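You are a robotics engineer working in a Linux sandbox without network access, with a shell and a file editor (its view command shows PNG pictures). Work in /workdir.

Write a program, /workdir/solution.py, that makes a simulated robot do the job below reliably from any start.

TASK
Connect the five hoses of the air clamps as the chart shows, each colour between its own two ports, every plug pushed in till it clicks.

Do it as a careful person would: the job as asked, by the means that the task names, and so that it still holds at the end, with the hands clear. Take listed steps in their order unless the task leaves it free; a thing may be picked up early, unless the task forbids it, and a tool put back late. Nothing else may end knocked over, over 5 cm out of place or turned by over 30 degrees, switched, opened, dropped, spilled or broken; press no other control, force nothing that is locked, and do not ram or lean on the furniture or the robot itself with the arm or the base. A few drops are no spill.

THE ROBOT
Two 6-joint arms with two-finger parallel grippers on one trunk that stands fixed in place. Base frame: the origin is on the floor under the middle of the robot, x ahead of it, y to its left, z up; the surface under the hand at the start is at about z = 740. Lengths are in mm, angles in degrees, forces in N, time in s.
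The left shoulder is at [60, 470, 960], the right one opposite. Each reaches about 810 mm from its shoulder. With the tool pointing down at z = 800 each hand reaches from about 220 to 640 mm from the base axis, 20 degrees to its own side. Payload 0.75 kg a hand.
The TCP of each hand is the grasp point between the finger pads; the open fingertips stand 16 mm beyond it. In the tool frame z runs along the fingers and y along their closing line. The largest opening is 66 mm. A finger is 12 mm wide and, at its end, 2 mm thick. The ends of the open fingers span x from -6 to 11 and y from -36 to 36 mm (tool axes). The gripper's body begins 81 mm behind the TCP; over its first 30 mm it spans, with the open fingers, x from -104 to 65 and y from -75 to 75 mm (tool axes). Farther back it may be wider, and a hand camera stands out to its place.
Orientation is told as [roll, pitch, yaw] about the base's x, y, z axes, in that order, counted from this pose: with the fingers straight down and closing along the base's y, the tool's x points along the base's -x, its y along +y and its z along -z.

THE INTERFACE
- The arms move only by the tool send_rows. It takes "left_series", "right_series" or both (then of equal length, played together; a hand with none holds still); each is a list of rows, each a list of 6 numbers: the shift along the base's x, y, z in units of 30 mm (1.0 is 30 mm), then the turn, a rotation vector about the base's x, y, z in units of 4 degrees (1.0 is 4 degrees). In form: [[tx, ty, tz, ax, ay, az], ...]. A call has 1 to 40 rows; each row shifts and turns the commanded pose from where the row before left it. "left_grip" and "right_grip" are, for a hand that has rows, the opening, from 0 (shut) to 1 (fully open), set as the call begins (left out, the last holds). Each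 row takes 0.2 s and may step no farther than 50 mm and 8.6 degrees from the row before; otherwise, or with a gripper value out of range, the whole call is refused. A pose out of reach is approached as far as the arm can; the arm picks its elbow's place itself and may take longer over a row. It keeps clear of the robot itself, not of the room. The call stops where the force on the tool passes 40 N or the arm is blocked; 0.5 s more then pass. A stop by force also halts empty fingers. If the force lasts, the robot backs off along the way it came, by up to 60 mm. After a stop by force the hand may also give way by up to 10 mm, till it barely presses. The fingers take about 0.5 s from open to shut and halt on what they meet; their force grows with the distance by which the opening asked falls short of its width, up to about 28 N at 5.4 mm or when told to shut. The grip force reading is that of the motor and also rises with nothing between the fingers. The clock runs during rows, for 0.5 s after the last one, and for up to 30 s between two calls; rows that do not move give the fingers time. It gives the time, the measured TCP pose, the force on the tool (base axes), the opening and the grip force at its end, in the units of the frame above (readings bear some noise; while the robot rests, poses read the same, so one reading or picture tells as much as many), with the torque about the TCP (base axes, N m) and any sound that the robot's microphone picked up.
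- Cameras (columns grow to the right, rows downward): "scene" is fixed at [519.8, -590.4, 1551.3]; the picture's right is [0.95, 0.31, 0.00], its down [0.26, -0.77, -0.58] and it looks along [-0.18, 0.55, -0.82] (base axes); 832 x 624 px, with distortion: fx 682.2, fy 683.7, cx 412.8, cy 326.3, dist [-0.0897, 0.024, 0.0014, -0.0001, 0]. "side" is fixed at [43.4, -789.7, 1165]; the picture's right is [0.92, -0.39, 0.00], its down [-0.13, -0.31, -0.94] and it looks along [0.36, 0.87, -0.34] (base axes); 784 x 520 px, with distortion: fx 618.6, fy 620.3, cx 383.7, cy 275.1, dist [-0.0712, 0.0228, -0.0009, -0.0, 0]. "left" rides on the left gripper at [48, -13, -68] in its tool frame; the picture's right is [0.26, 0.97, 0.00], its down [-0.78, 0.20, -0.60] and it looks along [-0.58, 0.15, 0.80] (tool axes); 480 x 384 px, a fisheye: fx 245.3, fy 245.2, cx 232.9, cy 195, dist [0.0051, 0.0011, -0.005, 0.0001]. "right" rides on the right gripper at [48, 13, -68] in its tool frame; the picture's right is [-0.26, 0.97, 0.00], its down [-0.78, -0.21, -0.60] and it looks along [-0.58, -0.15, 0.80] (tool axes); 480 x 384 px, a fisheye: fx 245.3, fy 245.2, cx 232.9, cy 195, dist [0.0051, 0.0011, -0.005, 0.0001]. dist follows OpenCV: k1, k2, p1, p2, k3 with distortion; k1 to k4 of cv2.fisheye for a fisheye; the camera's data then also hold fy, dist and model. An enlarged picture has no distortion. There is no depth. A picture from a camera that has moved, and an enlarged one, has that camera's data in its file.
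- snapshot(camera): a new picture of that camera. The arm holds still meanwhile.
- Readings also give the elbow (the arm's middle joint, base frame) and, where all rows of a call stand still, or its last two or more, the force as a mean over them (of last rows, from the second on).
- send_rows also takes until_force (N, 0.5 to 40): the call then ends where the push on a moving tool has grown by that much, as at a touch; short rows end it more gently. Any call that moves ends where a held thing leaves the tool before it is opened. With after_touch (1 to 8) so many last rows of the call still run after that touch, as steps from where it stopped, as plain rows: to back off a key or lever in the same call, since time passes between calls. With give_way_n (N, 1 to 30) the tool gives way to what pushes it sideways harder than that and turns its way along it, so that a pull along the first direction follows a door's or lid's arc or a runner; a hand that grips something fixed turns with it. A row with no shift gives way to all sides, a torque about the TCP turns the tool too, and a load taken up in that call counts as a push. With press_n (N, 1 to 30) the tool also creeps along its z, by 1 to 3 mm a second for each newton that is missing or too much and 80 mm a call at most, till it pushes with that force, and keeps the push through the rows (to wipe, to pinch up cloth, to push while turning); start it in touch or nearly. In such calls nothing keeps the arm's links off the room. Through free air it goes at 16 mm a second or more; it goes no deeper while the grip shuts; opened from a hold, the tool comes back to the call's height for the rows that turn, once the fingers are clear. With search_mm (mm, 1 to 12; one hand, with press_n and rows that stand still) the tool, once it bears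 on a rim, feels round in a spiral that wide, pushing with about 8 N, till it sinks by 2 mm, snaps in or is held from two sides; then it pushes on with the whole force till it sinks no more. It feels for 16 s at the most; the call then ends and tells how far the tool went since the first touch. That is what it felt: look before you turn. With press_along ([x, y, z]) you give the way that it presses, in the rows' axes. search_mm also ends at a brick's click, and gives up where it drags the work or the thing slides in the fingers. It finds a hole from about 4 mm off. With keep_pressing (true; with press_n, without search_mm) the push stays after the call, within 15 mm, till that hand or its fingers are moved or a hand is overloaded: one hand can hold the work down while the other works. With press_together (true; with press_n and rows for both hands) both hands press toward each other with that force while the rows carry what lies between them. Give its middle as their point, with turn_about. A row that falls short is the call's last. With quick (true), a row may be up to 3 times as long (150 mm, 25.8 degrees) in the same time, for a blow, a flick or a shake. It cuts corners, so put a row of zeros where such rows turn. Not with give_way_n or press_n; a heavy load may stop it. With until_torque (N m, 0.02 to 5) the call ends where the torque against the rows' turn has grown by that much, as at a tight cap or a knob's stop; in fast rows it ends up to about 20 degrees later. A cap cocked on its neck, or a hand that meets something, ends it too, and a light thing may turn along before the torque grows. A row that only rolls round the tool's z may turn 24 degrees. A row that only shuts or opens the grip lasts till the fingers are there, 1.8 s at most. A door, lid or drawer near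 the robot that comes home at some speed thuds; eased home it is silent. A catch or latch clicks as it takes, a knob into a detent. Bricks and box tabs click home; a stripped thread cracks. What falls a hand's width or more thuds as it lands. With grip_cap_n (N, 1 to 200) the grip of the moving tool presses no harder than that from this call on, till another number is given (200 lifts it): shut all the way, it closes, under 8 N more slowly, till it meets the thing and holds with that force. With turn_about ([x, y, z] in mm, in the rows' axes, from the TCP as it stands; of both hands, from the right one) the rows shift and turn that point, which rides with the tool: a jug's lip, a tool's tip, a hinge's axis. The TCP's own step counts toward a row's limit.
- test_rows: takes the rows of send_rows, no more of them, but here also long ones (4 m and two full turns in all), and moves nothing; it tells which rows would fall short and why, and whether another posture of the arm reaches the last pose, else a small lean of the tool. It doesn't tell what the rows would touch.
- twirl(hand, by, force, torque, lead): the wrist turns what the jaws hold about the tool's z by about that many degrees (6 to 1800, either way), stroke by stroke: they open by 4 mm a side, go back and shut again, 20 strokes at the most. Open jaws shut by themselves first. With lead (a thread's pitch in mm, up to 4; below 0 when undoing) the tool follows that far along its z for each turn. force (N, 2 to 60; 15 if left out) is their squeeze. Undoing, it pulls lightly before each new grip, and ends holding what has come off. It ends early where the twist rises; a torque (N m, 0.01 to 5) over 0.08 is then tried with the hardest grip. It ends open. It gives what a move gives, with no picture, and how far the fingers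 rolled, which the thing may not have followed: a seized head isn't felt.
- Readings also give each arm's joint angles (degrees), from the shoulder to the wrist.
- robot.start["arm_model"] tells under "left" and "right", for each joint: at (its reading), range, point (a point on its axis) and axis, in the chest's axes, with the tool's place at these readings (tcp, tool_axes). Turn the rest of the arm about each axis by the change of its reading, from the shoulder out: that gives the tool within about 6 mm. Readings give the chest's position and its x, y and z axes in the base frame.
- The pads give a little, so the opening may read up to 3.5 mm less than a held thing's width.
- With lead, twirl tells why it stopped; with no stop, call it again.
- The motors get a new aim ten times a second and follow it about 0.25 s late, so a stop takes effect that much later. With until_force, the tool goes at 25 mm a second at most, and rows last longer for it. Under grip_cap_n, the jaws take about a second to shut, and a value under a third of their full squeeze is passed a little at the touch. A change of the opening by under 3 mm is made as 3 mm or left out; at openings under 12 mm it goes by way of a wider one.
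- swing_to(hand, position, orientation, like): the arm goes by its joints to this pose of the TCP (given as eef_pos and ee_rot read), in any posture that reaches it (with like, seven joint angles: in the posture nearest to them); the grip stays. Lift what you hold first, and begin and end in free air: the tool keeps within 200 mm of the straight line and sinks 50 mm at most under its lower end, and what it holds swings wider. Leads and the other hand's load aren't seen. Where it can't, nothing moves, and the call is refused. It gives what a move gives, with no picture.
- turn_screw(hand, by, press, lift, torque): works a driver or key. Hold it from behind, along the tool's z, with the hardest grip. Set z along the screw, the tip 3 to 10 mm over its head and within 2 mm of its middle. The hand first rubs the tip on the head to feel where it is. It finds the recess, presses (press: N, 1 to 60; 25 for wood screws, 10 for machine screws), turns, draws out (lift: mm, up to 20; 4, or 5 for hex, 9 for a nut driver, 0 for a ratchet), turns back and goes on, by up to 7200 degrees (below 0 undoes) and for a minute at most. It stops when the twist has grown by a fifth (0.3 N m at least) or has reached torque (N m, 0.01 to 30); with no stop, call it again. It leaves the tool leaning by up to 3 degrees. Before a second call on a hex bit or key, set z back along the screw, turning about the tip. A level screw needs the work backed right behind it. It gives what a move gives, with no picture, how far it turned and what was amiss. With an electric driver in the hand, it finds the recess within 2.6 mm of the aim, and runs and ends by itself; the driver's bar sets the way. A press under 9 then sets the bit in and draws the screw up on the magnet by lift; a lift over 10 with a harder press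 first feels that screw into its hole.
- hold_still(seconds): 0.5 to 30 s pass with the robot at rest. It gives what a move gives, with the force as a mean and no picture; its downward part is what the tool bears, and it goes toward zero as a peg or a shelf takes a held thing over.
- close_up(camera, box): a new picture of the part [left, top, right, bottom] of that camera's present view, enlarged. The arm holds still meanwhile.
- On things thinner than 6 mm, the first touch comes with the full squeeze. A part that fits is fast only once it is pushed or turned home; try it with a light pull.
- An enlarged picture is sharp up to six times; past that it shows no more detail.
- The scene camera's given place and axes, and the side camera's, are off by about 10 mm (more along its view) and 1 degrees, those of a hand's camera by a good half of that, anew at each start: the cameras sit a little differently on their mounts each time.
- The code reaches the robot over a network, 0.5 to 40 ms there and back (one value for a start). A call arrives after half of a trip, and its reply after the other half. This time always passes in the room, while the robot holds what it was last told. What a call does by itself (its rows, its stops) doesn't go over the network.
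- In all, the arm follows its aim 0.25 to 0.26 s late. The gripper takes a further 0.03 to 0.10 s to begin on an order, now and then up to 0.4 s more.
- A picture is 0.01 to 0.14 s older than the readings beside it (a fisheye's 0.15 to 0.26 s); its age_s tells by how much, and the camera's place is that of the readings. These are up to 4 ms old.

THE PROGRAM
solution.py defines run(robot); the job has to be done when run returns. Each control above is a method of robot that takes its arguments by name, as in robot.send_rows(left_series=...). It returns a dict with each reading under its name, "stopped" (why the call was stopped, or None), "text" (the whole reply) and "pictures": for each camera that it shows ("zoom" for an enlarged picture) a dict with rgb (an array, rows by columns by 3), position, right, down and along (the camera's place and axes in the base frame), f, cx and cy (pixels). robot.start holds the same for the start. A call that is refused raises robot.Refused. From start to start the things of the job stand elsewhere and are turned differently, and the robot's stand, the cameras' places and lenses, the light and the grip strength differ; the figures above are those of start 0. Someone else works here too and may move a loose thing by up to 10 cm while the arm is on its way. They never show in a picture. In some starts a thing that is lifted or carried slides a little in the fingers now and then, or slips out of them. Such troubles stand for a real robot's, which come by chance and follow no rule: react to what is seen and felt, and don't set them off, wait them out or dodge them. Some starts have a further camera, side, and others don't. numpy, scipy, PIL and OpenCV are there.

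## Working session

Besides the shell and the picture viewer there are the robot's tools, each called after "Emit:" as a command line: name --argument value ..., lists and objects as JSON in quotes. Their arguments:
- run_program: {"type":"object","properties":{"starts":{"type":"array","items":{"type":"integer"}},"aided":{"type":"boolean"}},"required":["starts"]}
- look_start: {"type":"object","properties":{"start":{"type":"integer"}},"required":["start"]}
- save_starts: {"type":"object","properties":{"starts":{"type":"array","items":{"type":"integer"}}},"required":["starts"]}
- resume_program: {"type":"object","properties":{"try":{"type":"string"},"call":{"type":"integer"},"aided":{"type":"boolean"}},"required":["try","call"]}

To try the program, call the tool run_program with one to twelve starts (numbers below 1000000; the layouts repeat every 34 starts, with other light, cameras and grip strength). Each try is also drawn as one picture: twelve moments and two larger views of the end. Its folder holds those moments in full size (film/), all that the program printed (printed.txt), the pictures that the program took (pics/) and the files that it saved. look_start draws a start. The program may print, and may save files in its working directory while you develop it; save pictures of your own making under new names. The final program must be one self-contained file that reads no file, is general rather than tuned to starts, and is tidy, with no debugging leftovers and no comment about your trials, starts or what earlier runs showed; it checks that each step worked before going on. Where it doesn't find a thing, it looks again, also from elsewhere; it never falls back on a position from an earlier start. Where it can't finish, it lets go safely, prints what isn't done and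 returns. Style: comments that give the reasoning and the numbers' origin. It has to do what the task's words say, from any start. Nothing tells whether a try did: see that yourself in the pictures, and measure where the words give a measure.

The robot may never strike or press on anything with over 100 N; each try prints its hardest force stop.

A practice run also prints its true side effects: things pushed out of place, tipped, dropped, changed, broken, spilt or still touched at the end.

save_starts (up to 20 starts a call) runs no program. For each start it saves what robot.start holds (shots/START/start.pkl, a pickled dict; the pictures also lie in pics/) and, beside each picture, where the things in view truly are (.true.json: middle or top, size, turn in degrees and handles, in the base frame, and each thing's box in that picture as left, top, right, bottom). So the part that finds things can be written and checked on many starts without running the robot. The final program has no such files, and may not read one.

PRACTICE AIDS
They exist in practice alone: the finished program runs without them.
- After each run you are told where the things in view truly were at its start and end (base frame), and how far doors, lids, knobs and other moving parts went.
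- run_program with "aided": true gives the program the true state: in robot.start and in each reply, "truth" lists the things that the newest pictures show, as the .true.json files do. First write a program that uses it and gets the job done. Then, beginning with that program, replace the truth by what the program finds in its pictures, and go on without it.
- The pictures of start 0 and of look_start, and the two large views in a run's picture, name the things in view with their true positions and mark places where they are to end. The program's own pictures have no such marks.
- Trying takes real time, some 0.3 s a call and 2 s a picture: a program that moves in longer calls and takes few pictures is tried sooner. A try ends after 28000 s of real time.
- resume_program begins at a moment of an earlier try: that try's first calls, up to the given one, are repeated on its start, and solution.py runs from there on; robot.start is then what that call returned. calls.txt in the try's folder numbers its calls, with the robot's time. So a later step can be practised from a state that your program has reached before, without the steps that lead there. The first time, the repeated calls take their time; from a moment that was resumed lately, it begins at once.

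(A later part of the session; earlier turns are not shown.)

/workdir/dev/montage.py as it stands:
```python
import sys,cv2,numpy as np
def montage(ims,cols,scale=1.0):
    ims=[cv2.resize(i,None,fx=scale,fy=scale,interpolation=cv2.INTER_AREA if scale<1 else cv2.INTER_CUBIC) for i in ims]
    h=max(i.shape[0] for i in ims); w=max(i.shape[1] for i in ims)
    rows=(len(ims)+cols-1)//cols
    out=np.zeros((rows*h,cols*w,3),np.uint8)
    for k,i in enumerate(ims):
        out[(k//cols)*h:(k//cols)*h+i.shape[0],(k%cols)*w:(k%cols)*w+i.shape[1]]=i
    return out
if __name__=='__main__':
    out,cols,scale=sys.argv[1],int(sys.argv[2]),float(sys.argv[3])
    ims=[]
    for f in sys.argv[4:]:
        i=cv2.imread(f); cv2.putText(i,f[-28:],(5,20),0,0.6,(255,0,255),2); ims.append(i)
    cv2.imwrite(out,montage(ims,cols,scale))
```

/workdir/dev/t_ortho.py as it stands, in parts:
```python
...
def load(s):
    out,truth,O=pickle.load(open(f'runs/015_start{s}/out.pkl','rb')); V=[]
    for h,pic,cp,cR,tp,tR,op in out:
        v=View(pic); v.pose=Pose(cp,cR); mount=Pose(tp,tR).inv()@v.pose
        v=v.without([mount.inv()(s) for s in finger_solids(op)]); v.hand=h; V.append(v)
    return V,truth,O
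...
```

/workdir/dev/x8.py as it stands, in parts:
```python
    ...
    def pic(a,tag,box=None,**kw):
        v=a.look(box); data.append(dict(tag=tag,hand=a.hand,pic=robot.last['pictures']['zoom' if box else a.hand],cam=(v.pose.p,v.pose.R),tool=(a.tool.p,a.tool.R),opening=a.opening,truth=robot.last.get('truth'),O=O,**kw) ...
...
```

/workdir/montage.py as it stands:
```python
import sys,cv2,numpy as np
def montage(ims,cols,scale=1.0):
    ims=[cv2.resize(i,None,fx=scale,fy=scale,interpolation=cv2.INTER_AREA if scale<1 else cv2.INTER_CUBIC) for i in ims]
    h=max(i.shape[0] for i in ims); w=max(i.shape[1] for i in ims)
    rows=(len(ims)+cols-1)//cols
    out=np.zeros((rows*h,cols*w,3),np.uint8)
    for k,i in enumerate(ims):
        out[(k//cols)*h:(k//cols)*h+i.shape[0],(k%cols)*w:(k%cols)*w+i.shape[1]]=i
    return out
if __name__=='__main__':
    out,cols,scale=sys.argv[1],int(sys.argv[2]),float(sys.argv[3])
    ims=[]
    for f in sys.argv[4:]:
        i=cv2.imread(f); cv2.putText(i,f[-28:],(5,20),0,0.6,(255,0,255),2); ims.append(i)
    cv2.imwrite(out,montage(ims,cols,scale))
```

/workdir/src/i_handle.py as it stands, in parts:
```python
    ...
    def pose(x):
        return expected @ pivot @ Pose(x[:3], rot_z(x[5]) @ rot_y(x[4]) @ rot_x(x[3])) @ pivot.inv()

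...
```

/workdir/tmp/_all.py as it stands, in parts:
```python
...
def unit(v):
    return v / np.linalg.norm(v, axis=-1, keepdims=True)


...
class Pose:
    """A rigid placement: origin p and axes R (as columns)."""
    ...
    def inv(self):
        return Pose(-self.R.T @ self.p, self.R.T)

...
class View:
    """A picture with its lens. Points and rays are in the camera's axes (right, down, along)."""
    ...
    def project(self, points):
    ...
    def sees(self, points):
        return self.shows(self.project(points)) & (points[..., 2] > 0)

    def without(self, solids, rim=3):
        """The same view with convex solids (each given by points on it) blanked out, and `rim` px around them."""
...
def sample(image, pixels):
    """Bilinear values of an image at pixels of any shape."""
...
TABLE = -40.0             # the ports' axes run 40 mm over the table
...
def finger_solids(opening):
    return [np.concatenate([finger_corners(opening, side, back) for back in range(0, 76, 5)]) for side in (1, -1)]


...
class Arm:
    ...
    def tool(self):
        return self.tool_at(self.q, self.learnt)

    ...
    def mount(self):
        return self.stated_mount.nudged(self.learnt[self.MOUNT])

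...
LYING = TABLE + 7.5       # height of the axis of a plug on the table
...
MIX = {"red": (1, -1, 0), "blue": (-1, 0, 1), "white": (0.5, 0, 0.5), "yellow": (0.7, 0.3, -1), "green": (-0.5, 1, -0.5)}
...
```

```bash
cd /workdir && cut -c1-190 runs/016_start0/dev.txt | grep -v "^   [rbwyg][a-z]* \[(" | grep -v "push [0-9] " | head -150
```

```text
options [('red', 350, 0.1), ('red', 92, 0.0), ('blue', 280, 0.1), ('blue', 46, 0.1), ('white', 185, 0.0), ('white', 0, 0.0), ('yellow', -46, 2.8), ('yellow', -230, 0.1), ('green', -92, 2.1),
DO yellow -230 right pitch 20 lean 0 roll -10 t None
   at [ 0.04  0.87  0.15  0.27 -0.13 -0.14]
   opening 15.7
   carried F[ 6.4  5.1 -3.8] M[-0.03  0.03 -0.23] o15.7
   held 0.88 [-0.02 -0.21  0.35 -1.36 -0.81 -0.86] 0.75 15.7
   sight True tip [ -22.93 -230.31    0.33] [array([-26., 116., -32.]), array([ -50., -230.,    0.])] [ -50.93 -230.17   -0.12]
   near [-4.26  0.4  -0.61]
   push 12 [ 9.59 -0.   -0.57] F[-25.6  -6.4   6.5] M[-0.34  0.18 -0.27] o15.7
   push 16 [13.15 -0.46 -0.43] F[-26.2  -6.9   3.7] M[-0.25  0.37 -0.38] o15.7 ## heard: snap
options [('red', 350, 0.1), ('red', 92, 0.0), ('blue', 280, 0.1), ('blue', 46, 0.1), ('white', 185, 0.0), ('white', 0, 0.0), ('yellow', -46, 2.1), ('green', -92, 2.1), ('green', -300, 0.1)]
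DO yellow -46 left pitch 20 lean -15 roll -30 t None
   at [ 1.68 -2.19  0.89 -0.3  -0.52 -0.57]
   opening 15.0
   carried F[-7.6 10.7  2.9] M[0.1  0.06 0.06] o14.3
   held 0.82 [-0.85 -0.43 -1.77 11.03  3.42 -0.71] 0.72 14.3
   sight True tip [-21.82 -49.13  -2.95] [array([-48., -48.,  -1.]), array([ -13., -230.,    0.])] [-49.77 -48.28  -1.54]
   near [-3.96  0.64 -0.26]
   push 12 [ 8.9  -0.97 -1.27] F[-28.9  19.9   7.4] M[0.17 0.19 0.16] o14.0
   push 16 [ 9.54 -1.07 -1.28] F[-32.2  21.6   5.8] M[-0.11  0.1  -0.05] o14.0
   push 18 [ 9.69 -1.35 -1.75] F[-0.2  0.4  3.9] M[-0.1  -0.17  0.03] o14.0 ## stops so far: 1, the hardest at 40 N ## stopped in row 3 (left hand): the force on the tool passed its limit at
options [('red', 350, 0.1), ('red', 92, 0.0), ('blue', 280, 0.1), ('blue', 46, 0.1), ('white', 185, 0.0), ('white', 0, 0.0), ('green', -92, 2.1), ('green', -300, 0.1)]
DO blue 280 left pitch 20 lean 0 roll 10 t None
   at [-0.27  0.07  0.16 -0.04  0.02  0.14]
   opening 15.7
   carried F[ 6.8 -5.9 -5. ] M[0.01 0.03 0.2 ] o15.7 ## stops so far: 1, the hardest at 40 N
   held 0.81 [-1.42  0.02  0.56 -1.1  -0.59  0.37] 0.76 15.7
   sight True tip [-23.33 280.86   2.89] [array([-50., 281.,   3.]), array([-124.,  -92.,  -33.])] [-51.33 280.66   2.6 ]
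   near [-2.34 -0.47 -0.17]
   push 12 [ 9.26 -0.12  0.31] F[-22.9   6.1   4.7] M[0.14 0.28 0.3 ] o15.7 ## stops so far: 1, the hardest at 40 N
   push 16 [12.19  0.04  0.47] F[-24.7   5.8   2.3] M[0.11 0.31 0.22] o15.7 ## stops so far: 1, the hardest at 40 N
   push 16 [13.71 -0.13  0.62] F[-25.5   5.6   3.4] M[0.09 0.22 0.23] o15.7 ## heard: snap ## stops so far: 1, the hardest at 40 N
options [('red', 350, 0.1), ('red', 92, 0.0), ('blue', 46, 0.1), ('white', 185, 0.0), ('white', 0, 0.0), ('green', -92, 2.1), ('green', -300, 0.1)]
DO blue 46 right pitch 20 lean 0 roll 10 t None
   at [-0.51 -0.56 -0.85 -0.06 -0.05  0.02]
   opening 15.7
   carried F[ -8.5 -15.8   0.8] M[-0.22 -0.07  0.  ] o15.7 ## stops so far: 1, the hardest at 40 N
   held 0.77 [-1.67  0.08 -0.21  0.37 -1.71 -0.13] 0.65 15.7
   sight True tip [-21.72  46.2    3.46] [array([-13., 280.,   0.]), array([-48.,  46.,   2.])] [-49.71  46.44   2.55]
   near [-3.66  1.02  0.76]
   held 0.79 [ 0.08 -0.05 -0.05  0.77 -3.81 -0.07] 0.70 15.7
   sight True tip [-17.48  44.16   0.51] [array([-13., 280.,   0.]), array([-44.,  44.,  -1.])] [-45.4   44.66  -1.62]
   near [-4.79  0.74 -0.7 ]
   push 12 [ 9.69  0.62 -0.02] F[-17.4  -7.1   4. ] M[-0.51  0.35 -0.21] o15.7 ## stops so far: 1, the hardest at 40 N
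   push 16 [11.61  0.5  -0.04] F[-15.2  -1.1   2.2] M[-0.49  0.63  0.05] o15.7 ## stops so far: 1, the hardest at 40 N
   push 16 [12.35  0.45  0.01] F[-17.   -3.2   2.9] M[-0.46  0.54  0.02] o15.7 ## stops so far: 1, the hardest at 40 N
   push 18 [14.15  0.19 -0.06] F[-0.7 -1.1 -0.5] M[0.13 0.   0.07] o15.7 ## heard: snap ## stops so far: 2, the hardest at 40 N ## stopped in row 3 (right hand): the force on the tool passed
options [('red', 350, 0.1), ('red', 92, 0.0), ('white', 185, 0.0), ('white', 0, 0.0), ('green', -92, 2.1), ('green', -300, 0.1)]
DO white 185 left pitch 20 lean 0 roll 0 t None
   at [-0.88  0.11  0.04  0.21  0.03 -0.23]
   opening 16.1
   carried F[ 6.6 -7.8 -4.6] M[0.04 0.1  0.17] o16.1 ## stops so far: 2, the hardest at 40 N
   held 0.69 [ 0.1   0.34 -0.46  0.84 -6.91  0.86] 0.63 16.1
   sight False tip [-22.63 185.3    4.25] [array([-50., 184.,   2.]), array([ -71., -181.,  -32.])] [-50.41 184.86   0.77]
   near [-4.13 -0.85 -0.39]
   push 12 [12.77  0.35 -1.  ] F[-16.2   2.2   2.4] M[0.27 0.43 0.31] o15.7 ## stops so far: 2, the hardest at 40 N
   push 12 [13.3   0.36 -1.05] F[-19.8   4.4   4. ] M[0.28 0.4  0.32] o15.7 ## stops so far: 2, the hardest at 40 N
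   push 16 [15.06  0.32 -1.03] F[-26.2   7.    3.1] M[0.17 0.38 0.25] o15.7 ## heard: snap ## stops so far: 2, the hardest at 40 N
options [('red', 350, 0.1), ('red', 92, 0.0), ('white', 0, 0.0), ('green', -92, 2.1), ('green', -300, 0.1)]
DO white 0 right pitch 20 lean 0 roll 0 t None
   at [-0.09  0.21 -0.33  0.29  0.    0.01]
   opening 15.7
   carried F[ 4.6  2.7 -2.7] M[0.03 0.06 0.  ] o15.7 ## stops so far: 3, the hardest at 40 N ## stopped in row 14 (right hand): the force on the tool passed its limit at 40 N (the readings a
   held 0.61 [-0.6  -0.24  0.34 -0.38 -3.11  0.05] 0.52 15.7
   sight False tip [  -5.7  -154.58   -8.66] [array([-13., 185.,   0.]), array([ -31., -143.,   -9.])] [ -31.06 -142.75   -9.55]
   near [  10.48 -156.59  -20.35]
options [('red', 350, 0.1), ('red', 92, 0.0), ('green', -92, 2.1), ('green', -300, 0.1)]
DO red 350 left pitch 20 lean 0 roll 10 t None
   at [ 0.51 -1.76  0.75  0.08  0.15  0.04]
   opening 16.1
   carried F[-6.8  2.4  2.2] M[0.02 0.05 0.22] o15.7 ## stops so far: 9, the hardest at 40 N
   held 0.81 [ 1.16  0.04 -1.99 -0.23 -0.42 -0.45] 0.68 15.7
   sight True tip [-21.8  350.2   -0.99] [array([-49., 350.,  -1.]), array([-166.,  -27.,  -33.])] [-49.8  350.4   -1.19]
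   near [-3.86  0.83 -0.07]
   push 12 [10.22 -0.15 -1.22] F[-21.1   2.5   6.2] M[0.33 0.39 0.26] o15.7 ## stops so far: 9, the hardest at 40 N
   push 16 [13.9  -0.31 -0.73] F[-23.    2.8   2.5] M[0.26 0.58 0.36] o15.7 ## heard: snap ## stops so far: 9, the hardest at 40 N
options [('red', 92, 0.0), ('green', -92, 2.1), ('green', -300, 0.1)]
DO red 92 left pitch 20 lean 0 roll 0 t None
   at [ 0.14 -0.38  0.24  0.12 -0.19 -0.18]
   opening 15.7
   carried F[-6.4  8.6  0.9] M[-0.03 -0.09 -0.1 ] o15.7 ## stops so far: 9, the hardest at 40 N
   held 0.78 [-1.47  0.05 -0.94  0.53  0.07 -0.61] 0.73 15.7
   sight False tip [-22.46  91.55  -1.18] [array([-13., 350.,  -1.]), array([-49.,  92.,  -1.])] [-50.46  91.89  -1.16]
   near [-3.44  0.73 -1.41]
   push 12 [10.14 -0.44  0.55] F[-17.4   3.7   4.6] M[0.37 0.32 0.34] o15.7 ## stops so far: 9, the hardest at 40 N
   push 16 [14.27 -0.55  0.81] F[-26.3  10.5   3.2] M[0.17 0.38 0.12] o15.7 ## heard: snap ## stops so far: 9, the hardest at 40 N
options [('green', -92, 2.1), ('green', -300, 0.1)]
DO green -300 right pitch 20 lean 0 roll -10 t None
   at [-0.08 -0.25  0.96 -0.19  0.08  0.26]
   opening 15.7
   carried F[ 5.6  5.4 -4.2] M[-0.03  0.05 -0.17] o15.7 ## stops so far: 9, the hardest at 40 N
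   held 0.68 [-1.24 -0.08 -1.28 -0.18 -0.33 -0.39] 0.62 15.7
   sight True tip [ -22.23 -299.97   -2.52] [array([-209.,   66.,  -33.]), array([ -49., -300.,   -2.])] [ -50.23 -299.83   -2.64]
   near [-3.35  0.24  0.35]
   push 12 [ 9.88  0.04 -0.35] F[-23.4  -4.1   4.6] M[-0.49  0.38 -0.18] o15.7 ## stops so far: 9, the hardest at 40 N
   push 16 [12.97  0.06 -0.25] F[-25.5  -4.    3. ] M[-0.42  0.35 -0.22] o15.7 ## heard: snap ## stops so far: 9, the hardest at 40 N
options [('green', -92, 0.0)]
DO green -92 right pitch 20 lean 0 roll 0 t None
   at [ 0.23 -0.5  -0.36  0.01 -0.19 -0.43]
   opening 15.7
   carried F[-5.3 -4.4  2.9] M[-0.09  0.06  0.04] o16.1 ## stops so far: 9, the hardest at 40 N
   held 0.68 [ 0.95 -0.03  0.01 -0.57  0.66  0.68] 0.69 16.1
   sight False tip [-20.7  -91.41   0.35] [array([-48., -92.,   1.]), array([ -14., -300.,    0.])] [-48.7  -91.98   0.62]
   near [-3.57 -0.11 -0.62]
   push 12 [ 9.49  0.88 -0.24] F[-25.7 -11.6   5.3] M[ 0.07  0.13 -0.11] o15.7 ## stops so far: 9, the hardest at 40 N
   push 16 [10.34  0.99 -0.35] F[-28.8 -10.6   4.9] M[-0.31  0.3  -0.21] o15.7 ## stops so far: 9, the hardest at 40 N
   push 18 [13.35  0.95 -0.07] F[-26.5  -7.9   1.9] M[-0.3   0.46 -0.23] o15.7 ## heard: snap ## stops so far: 9, the hardest at 40 N
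```

View /workdir/runs/016_start0/film.png

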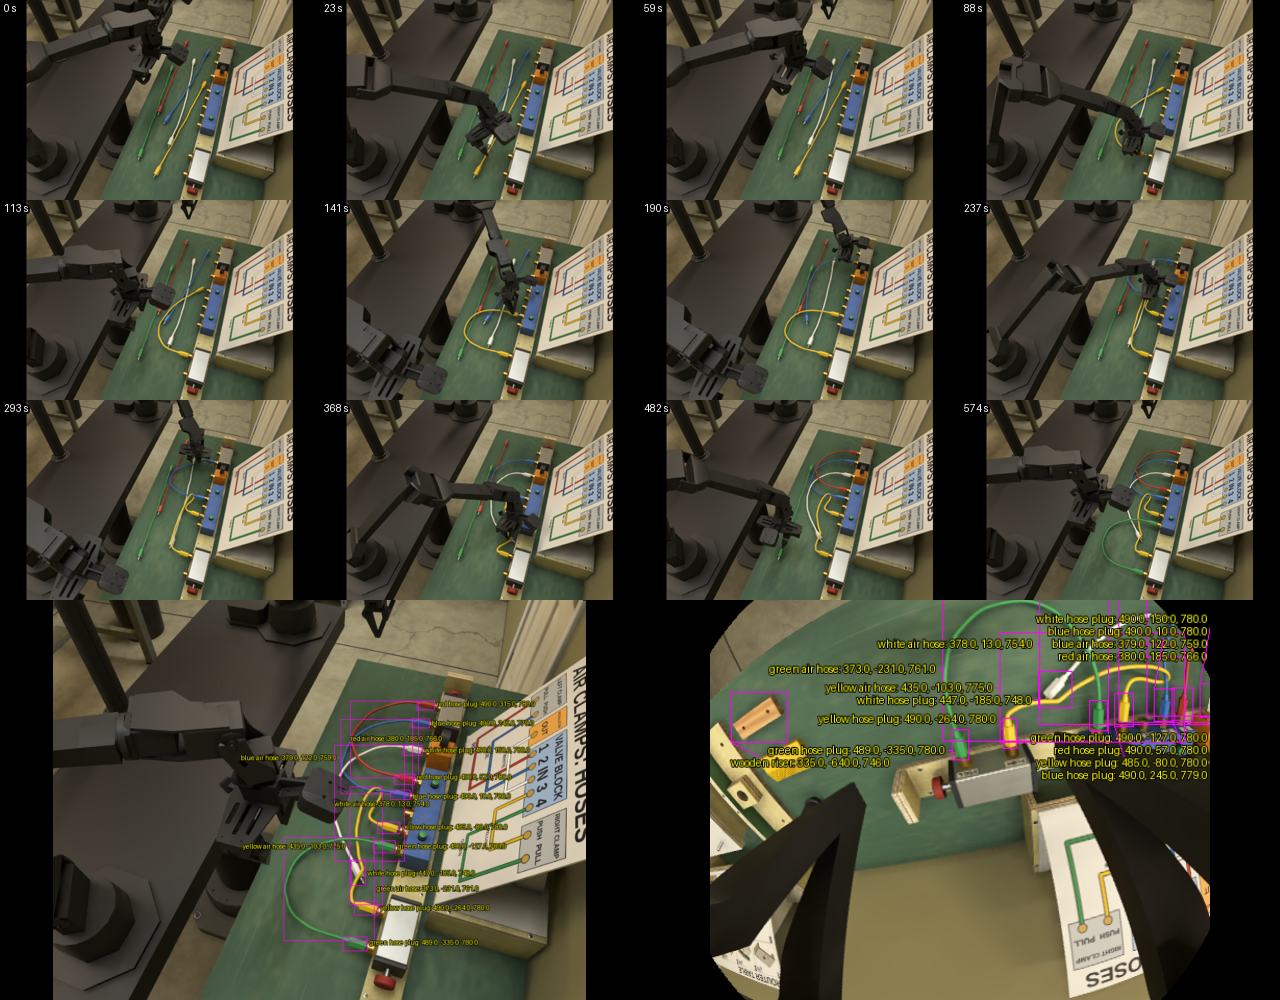

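```bash
cd /workdir && cat >> dev/lib.py <<'EOF'
def as_view(d,mask=True):
    v=View(d['pic']); v.pose=Pose(*d['cam']); v.tool=Pose(*d['tool']); v.mount=v.tool.inv()@v.pose; v.hand=d['hand']
    return v.without([v.mount.inv()(s) for s in finger_solids(d['opening'])]) if mask else v
def quick_ortho(V,step=1.5,z=TABLE+4,x=(50,-310),y=(580,-640)):
    xs=np.arange(x[0],x[1],-step); ys=np.arange(y[0],y[1],-step)
    P=np.stack(np.broadcast_arrays(xs[:,None],ys[None,:],z),-1); out=np.zeros(P.shape,'u1'); best=np.full(P.shape[:2],1e9)
    for v in V:
        c=v.pose.inv()(P); d=np.linalg.norm(c,axis=-1); ok=v.sees(c)&(d<best); out[ok]=sample(v.rgb,v.project(c))[ok]; best[ok]=d[ok]
    return out[...,::-1].copy()
EOF
python - <<'EOF'
import sys; sys.path.insert(0,'/workdir/dev')
from lib import *
D=pickle.load(open('/workdir/runs/016_start9/data.pkl','rb')); S=[as_view(d) for d in D if d['tag']=='survey']
ims=[quick_ortho(S[k:k+4]) for k in range(0,len(S),4)]
cv2.imwrite('/workdir/tmp/a.png',montage(ims[:8],2))
EOF
grep -v "push" runs/016_start9/dev.txt | grep "DO\|^   [rbwyg][a-z]* \[(" | tail -14 | cut -c1-150
```

```text
   white [([2.0, 332.0, -32.0], 45), ([-0.0, -1.0, -0.0], -2)]
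   yellow [([1.0, -46.0, 0.0], 0), ([-0.0, -229.0, 1.0], 0)]
   green [([-240.0, 61.0, -33.0], 95), ([1.0, -299.0, 2.0], 2)]
DO green -92 right pitch 20 lean 0 roll 0 t None
   red [([1.0, 350.0, 0.0], 0), ([1.0, 93.0, -0.0], 2)]
   blue [([1.0, 280.0, 0.0], 0), ([6.0, -95.0, -32.0], -62)]
   white [([1.0, 332.0, -32.0], 45), ([0.0, 0.0, 0.0], 0)]
   yellow [([1.0, -46.0, 0.0], 0), ([-0.0, -229.0, 1.0], 0)]
   green [([1.0, -92.0, -0.0], 0), ([1.0, -300.0, 0.0], 0)]
   red [([1.0, 350.0, 0.0], 0), ([1.0, 93.0, -0.0], 2)]
   blue [([1.0, 280.0, 0.0], 0), ([6.0, -95.0, -32.0], -62)]
   white [([1.0, 332.0, -32.0], 45), ([0.0, 0.0, 0.0], 0)]
   yellow [([1.0, -46.0, 0.0], 0), ([-0.0, -229.0, 1.0], 0)]
   green [([1.0, -92.0, -0.0], 0), ([1.0, -300.0, 0.0], 0)]
```

View /workdir/tmp/a.png

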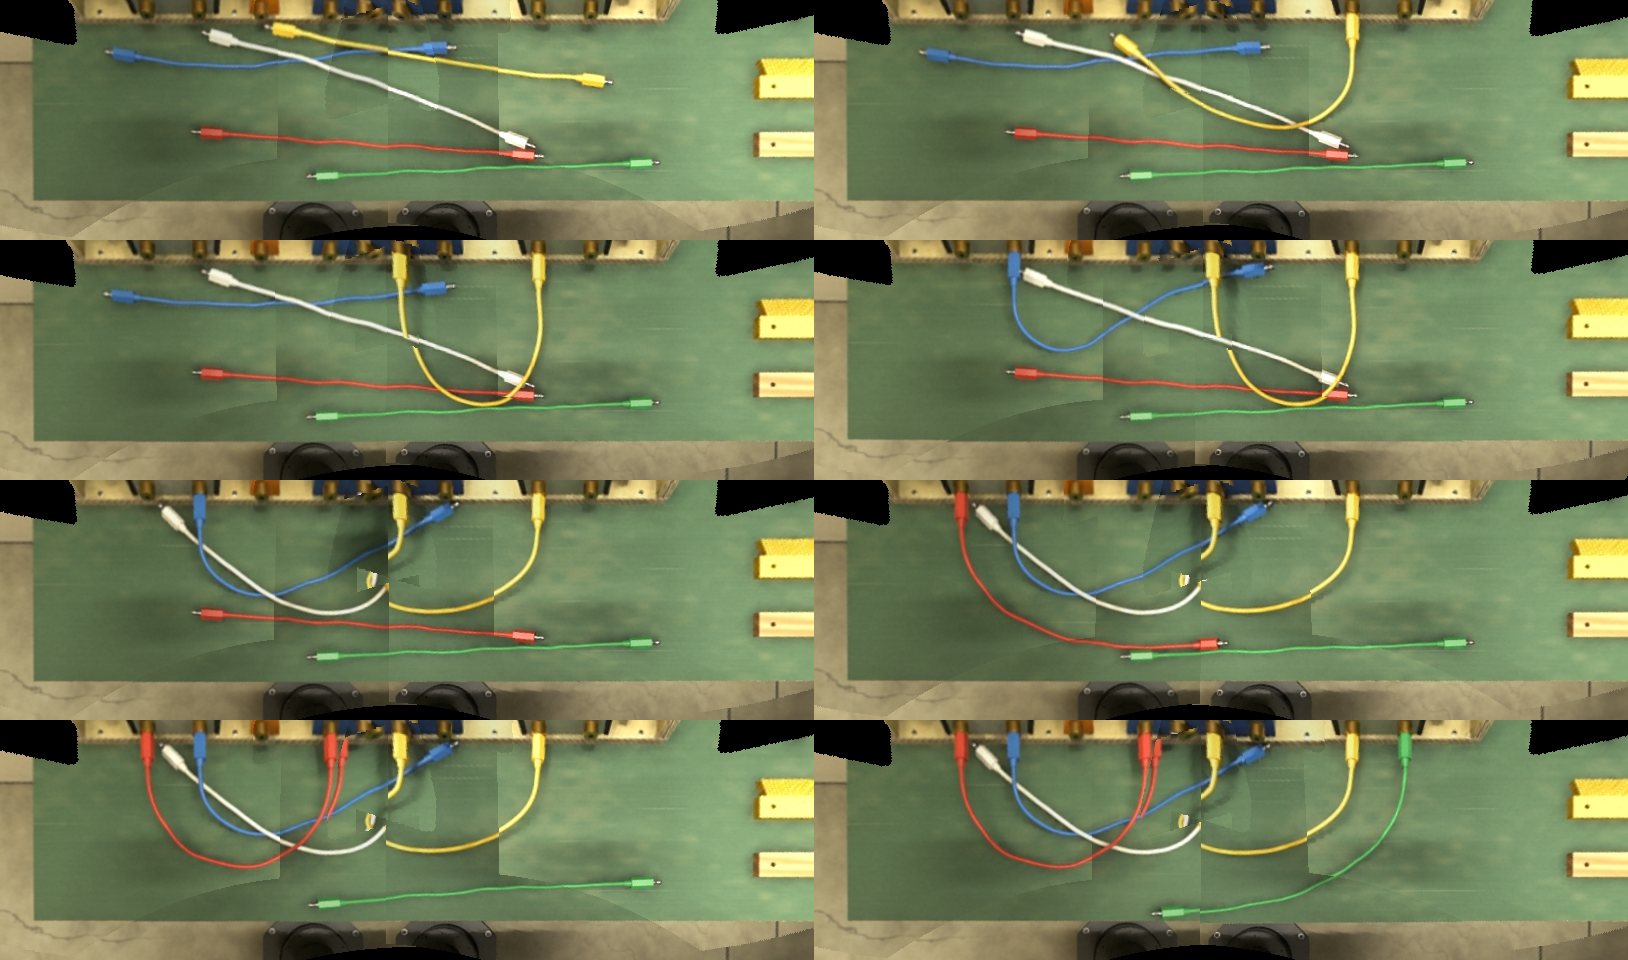

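```bash
cd /workdir && cat > src/h_table.py <<'EOF'


# ------------------------------------------------------ what lies on the table

# The free part of the table, from pictures: its front edge, the rail, the woodwork on the right, its left end.
NEAR_EDGE, FAR_EDGE, RIGHT_END, LEFT_END = -250.0, 12.0, -545.0, 528.0


def on_table(points, margin=0):
    x, y = points[..., 0], points[..., 1]
    return (x > NEAR_EDGE + margin) & (x < FAR_EDGE - margin) & (y > RIGHT_END + margin) & (y < LEFT_END - margin)


def ramp(value, low, high):
    return np.clip((value - low) / (high - low), 0, 1)


def colour_shares(logs, level):
    """How much each pixel looks like each hose, 0 to 1. `logs` is its log r, g, b less the table's, which
    takes out the exposure and the colour cast, and `level` is how much of that is shadow. Measured on the
    plugs as (r - g, b - g): red (0.6 to 1.2, 0.1), blue (-0.2, 0.5 to 0.7), white (0.2, 0.25),
    yellow (0.2 to 0.4, -0.9 to 0), green (-0.35 to -0.13, -0.2 to 0); the last three are brighter by 0.3 or more."""
    r, g, b = np.moveaxis(logs - level[..., None], -1, 0)
    u, v = r - g, b - g
    return {"red": ramp(np.minimum(u, u + v), 0.25, 0.5),
            "blue": ramp(v - u, 0.2, 0.5),
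            "white": ramp(b, 0.15, 0.45) * ramp(u, 0, 0.08) * ramp(v, 0.02, 0.1) * ramp(g, 0.05, 0.25) * ramp(v - u, 0.35, 0.2),
            "yellow": ramp(u - v, 0.1, 0.25) * ramp(r, 0.15, 0.4) * ramp(u + 2 * v, 0.55, 0.3),
            "green": ramp(-u, 0.04, 0.15) * ramp(v, 0.15, 0.03) * ramp(g - u, 0.05, 0.3)}


class Map:
    """The table from above, 1 mm to the pixel, pieced together from views at the height of a lying plug."""

    def __init__(self, views, low=(NEAR_EDGE - 25, RIGHT_END), high=(FAR_EDGE + 8, LEFT_END + 20)):
        self.low = np.array(low, float)
        xs, ys = (np.arange(a, b) for a, b in zip(low, high))
        self.points = np.stack(np.broadcast_arrays(xs[None], ys[:, None], LYING), -1)
        self.logs, nearest = np.zeros(self.points.shape, np.float32), np.full(self.points.shape[:2], np.inf)
        for view in views:
            local = view.pose.inv()(self.points)
            seen = view.sees(local)
            logs = np.log(sample(view.smooth, view.project(local)))
            table = seen & on_table(self.points, 12)
            if table.sum() > 500:
                distance = np.where(seen, np.linalg.norm(local, axis=-1), np.inf)
                better = distance < nearest
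                self.logs[better], nearest[better] = (logs - np.median(logs[table], 0))[better], distance[better]
        self.seen = np.isfinite(nearest)
        # A median over 60 mm follows the arms' shadows and passes over hoses and plugs.
        coarse = np.clip(128 + 100 * self.logs[::3, ::3, 1] * on_table(self.points[::3, ::3]), 0, 255).astype(np.uint8)
        level = (cv2.resize(cv2.medianBlur(coarse, 21), self.seen.shape[::-1]) - 128.0) / 100
        self.shares = {colour: (share * self.seen).astype(np.float32)
                       for colour, share in colour_shares(self.logs, level).items()}

    def at(self, image, points):
        return sample(image, points[..., :2] - self.low)
EOF
cat > dev/data.py <<'EOF'
from lib import *
def true_poses(things,O):
    out=[]
    for c in MIX:
        H=[t for t in things if t['name']==c+' air hose']
        for t in things:
            if t['name']==c+' hose plug' and H:
                p=np.array(t['centre']); e=min(map(np.array,H[0]['corners']),key=lambda e:np.linalg.norm(e-p)); d=unit(p-e)
                out.append((c,p-O,np.degrees(np.arctan2(d[1],d[0]))))
    return out
def surveys():
    out=[]
    for s in (8,9,14,15,21,27):
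        o,truth,O=pickle.load(open(f'/workdir/runs/015_start{s}/out.pkl','rb'))
        V=[as_view(dict(pic=pic,cam=(cp,cR),tool=(tp,tR),opening=op,hand=h)) for h,pic,cp,cR,tp,tR,op in o if pic.get('model')=='fisheye']
        out.append((f'15/{s}',V,true_poses(truth,O)))
    for s in (0,9):
        D=[d for d in pickle.load(open(f'/workdir/runs/016_start{s}/data.pkl','rb')) if d['tag']=='survey']
        for k in range(0,len(D),4):
            T=[]
            for d in D[k:k+4]:
                for t in true_poses(d['truth'],d['O']):
                    if all(q[0]!=t[0] or np.linalg.norm(q[1]-t[1])>20 for q in T): T.append(t)
            out.append((f'16/{s}/{k//4}',[as_view(d) for d in D[k:k+4]],T))
    return out
BGR={'red':(0,0,255),'blue':(255,80,0),'white':(255,255,255),'yellow':(0,255,255),'green':(0,255,0)}
def show_shares(m):
    im=sum(m.shares[c][...,None]*np.array(BGR[c]) for c in BGR)+(~m.seen)[...,None]*60
    return np.ascontiguousarray(np.clip(im,0,255).astype('u1').transpose(1,0,2)[::-1,::-1])
def show_logs(m):
    return np.ascontiguousarray(np.clip(np.exp(m.logs)*[110,130,100]-10,0,255).astype('u1')[...,::-1].transpose(1,0,2)[::-1,::-1])
def pix(m,p): return (int(round((m.seen.shape[0]-1-(p[1]-m.low[1])))),int(round((m.seen.shape[1]-1-(p[0]-m.low[0])))))
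EOF
cat > dev/t_map.py <<'EOF'
from data import *
import time
S=surveys(); ims=[]
for name,V,T in S[:6]+[S[15],S[24]]:
    t=time.time(); m=Map(V); print(name,time.time()-t); ims.append(cv2.resize(show_shares(m),None,fx=.75,fy=.75,interpolation=cv2.INTER_AREA))
cv2.imwrite('tmp/a.png',montage(ims,2))
ims=[]
for s in (0,9):
    for d in pickle.load(open(f'runs/016_start{s}/data.pkl','rb')):
        if d['tag']=='hover':
            p=d['plug'][0]; m=Map([as_view(d)],p[:2]-[60,70],p[:2]+[60,70]); ims.append(np.vstack([show_logs(m),show_shares(m)]))
cv2.imwrite('tmp/b.png',montage(ims,9))
EOF
python dev/t_map.py
```

```text
15/8 0.48859333992004395
15/9 0.4203073978424072
15/14 0.40311312675476074
15/15 0.3860940933227539
15/21 0.40199899673461914
15/27 0.41373372077941895
16/0/9 0.27483177185058594
16/9/7 0.27869153022766113
```

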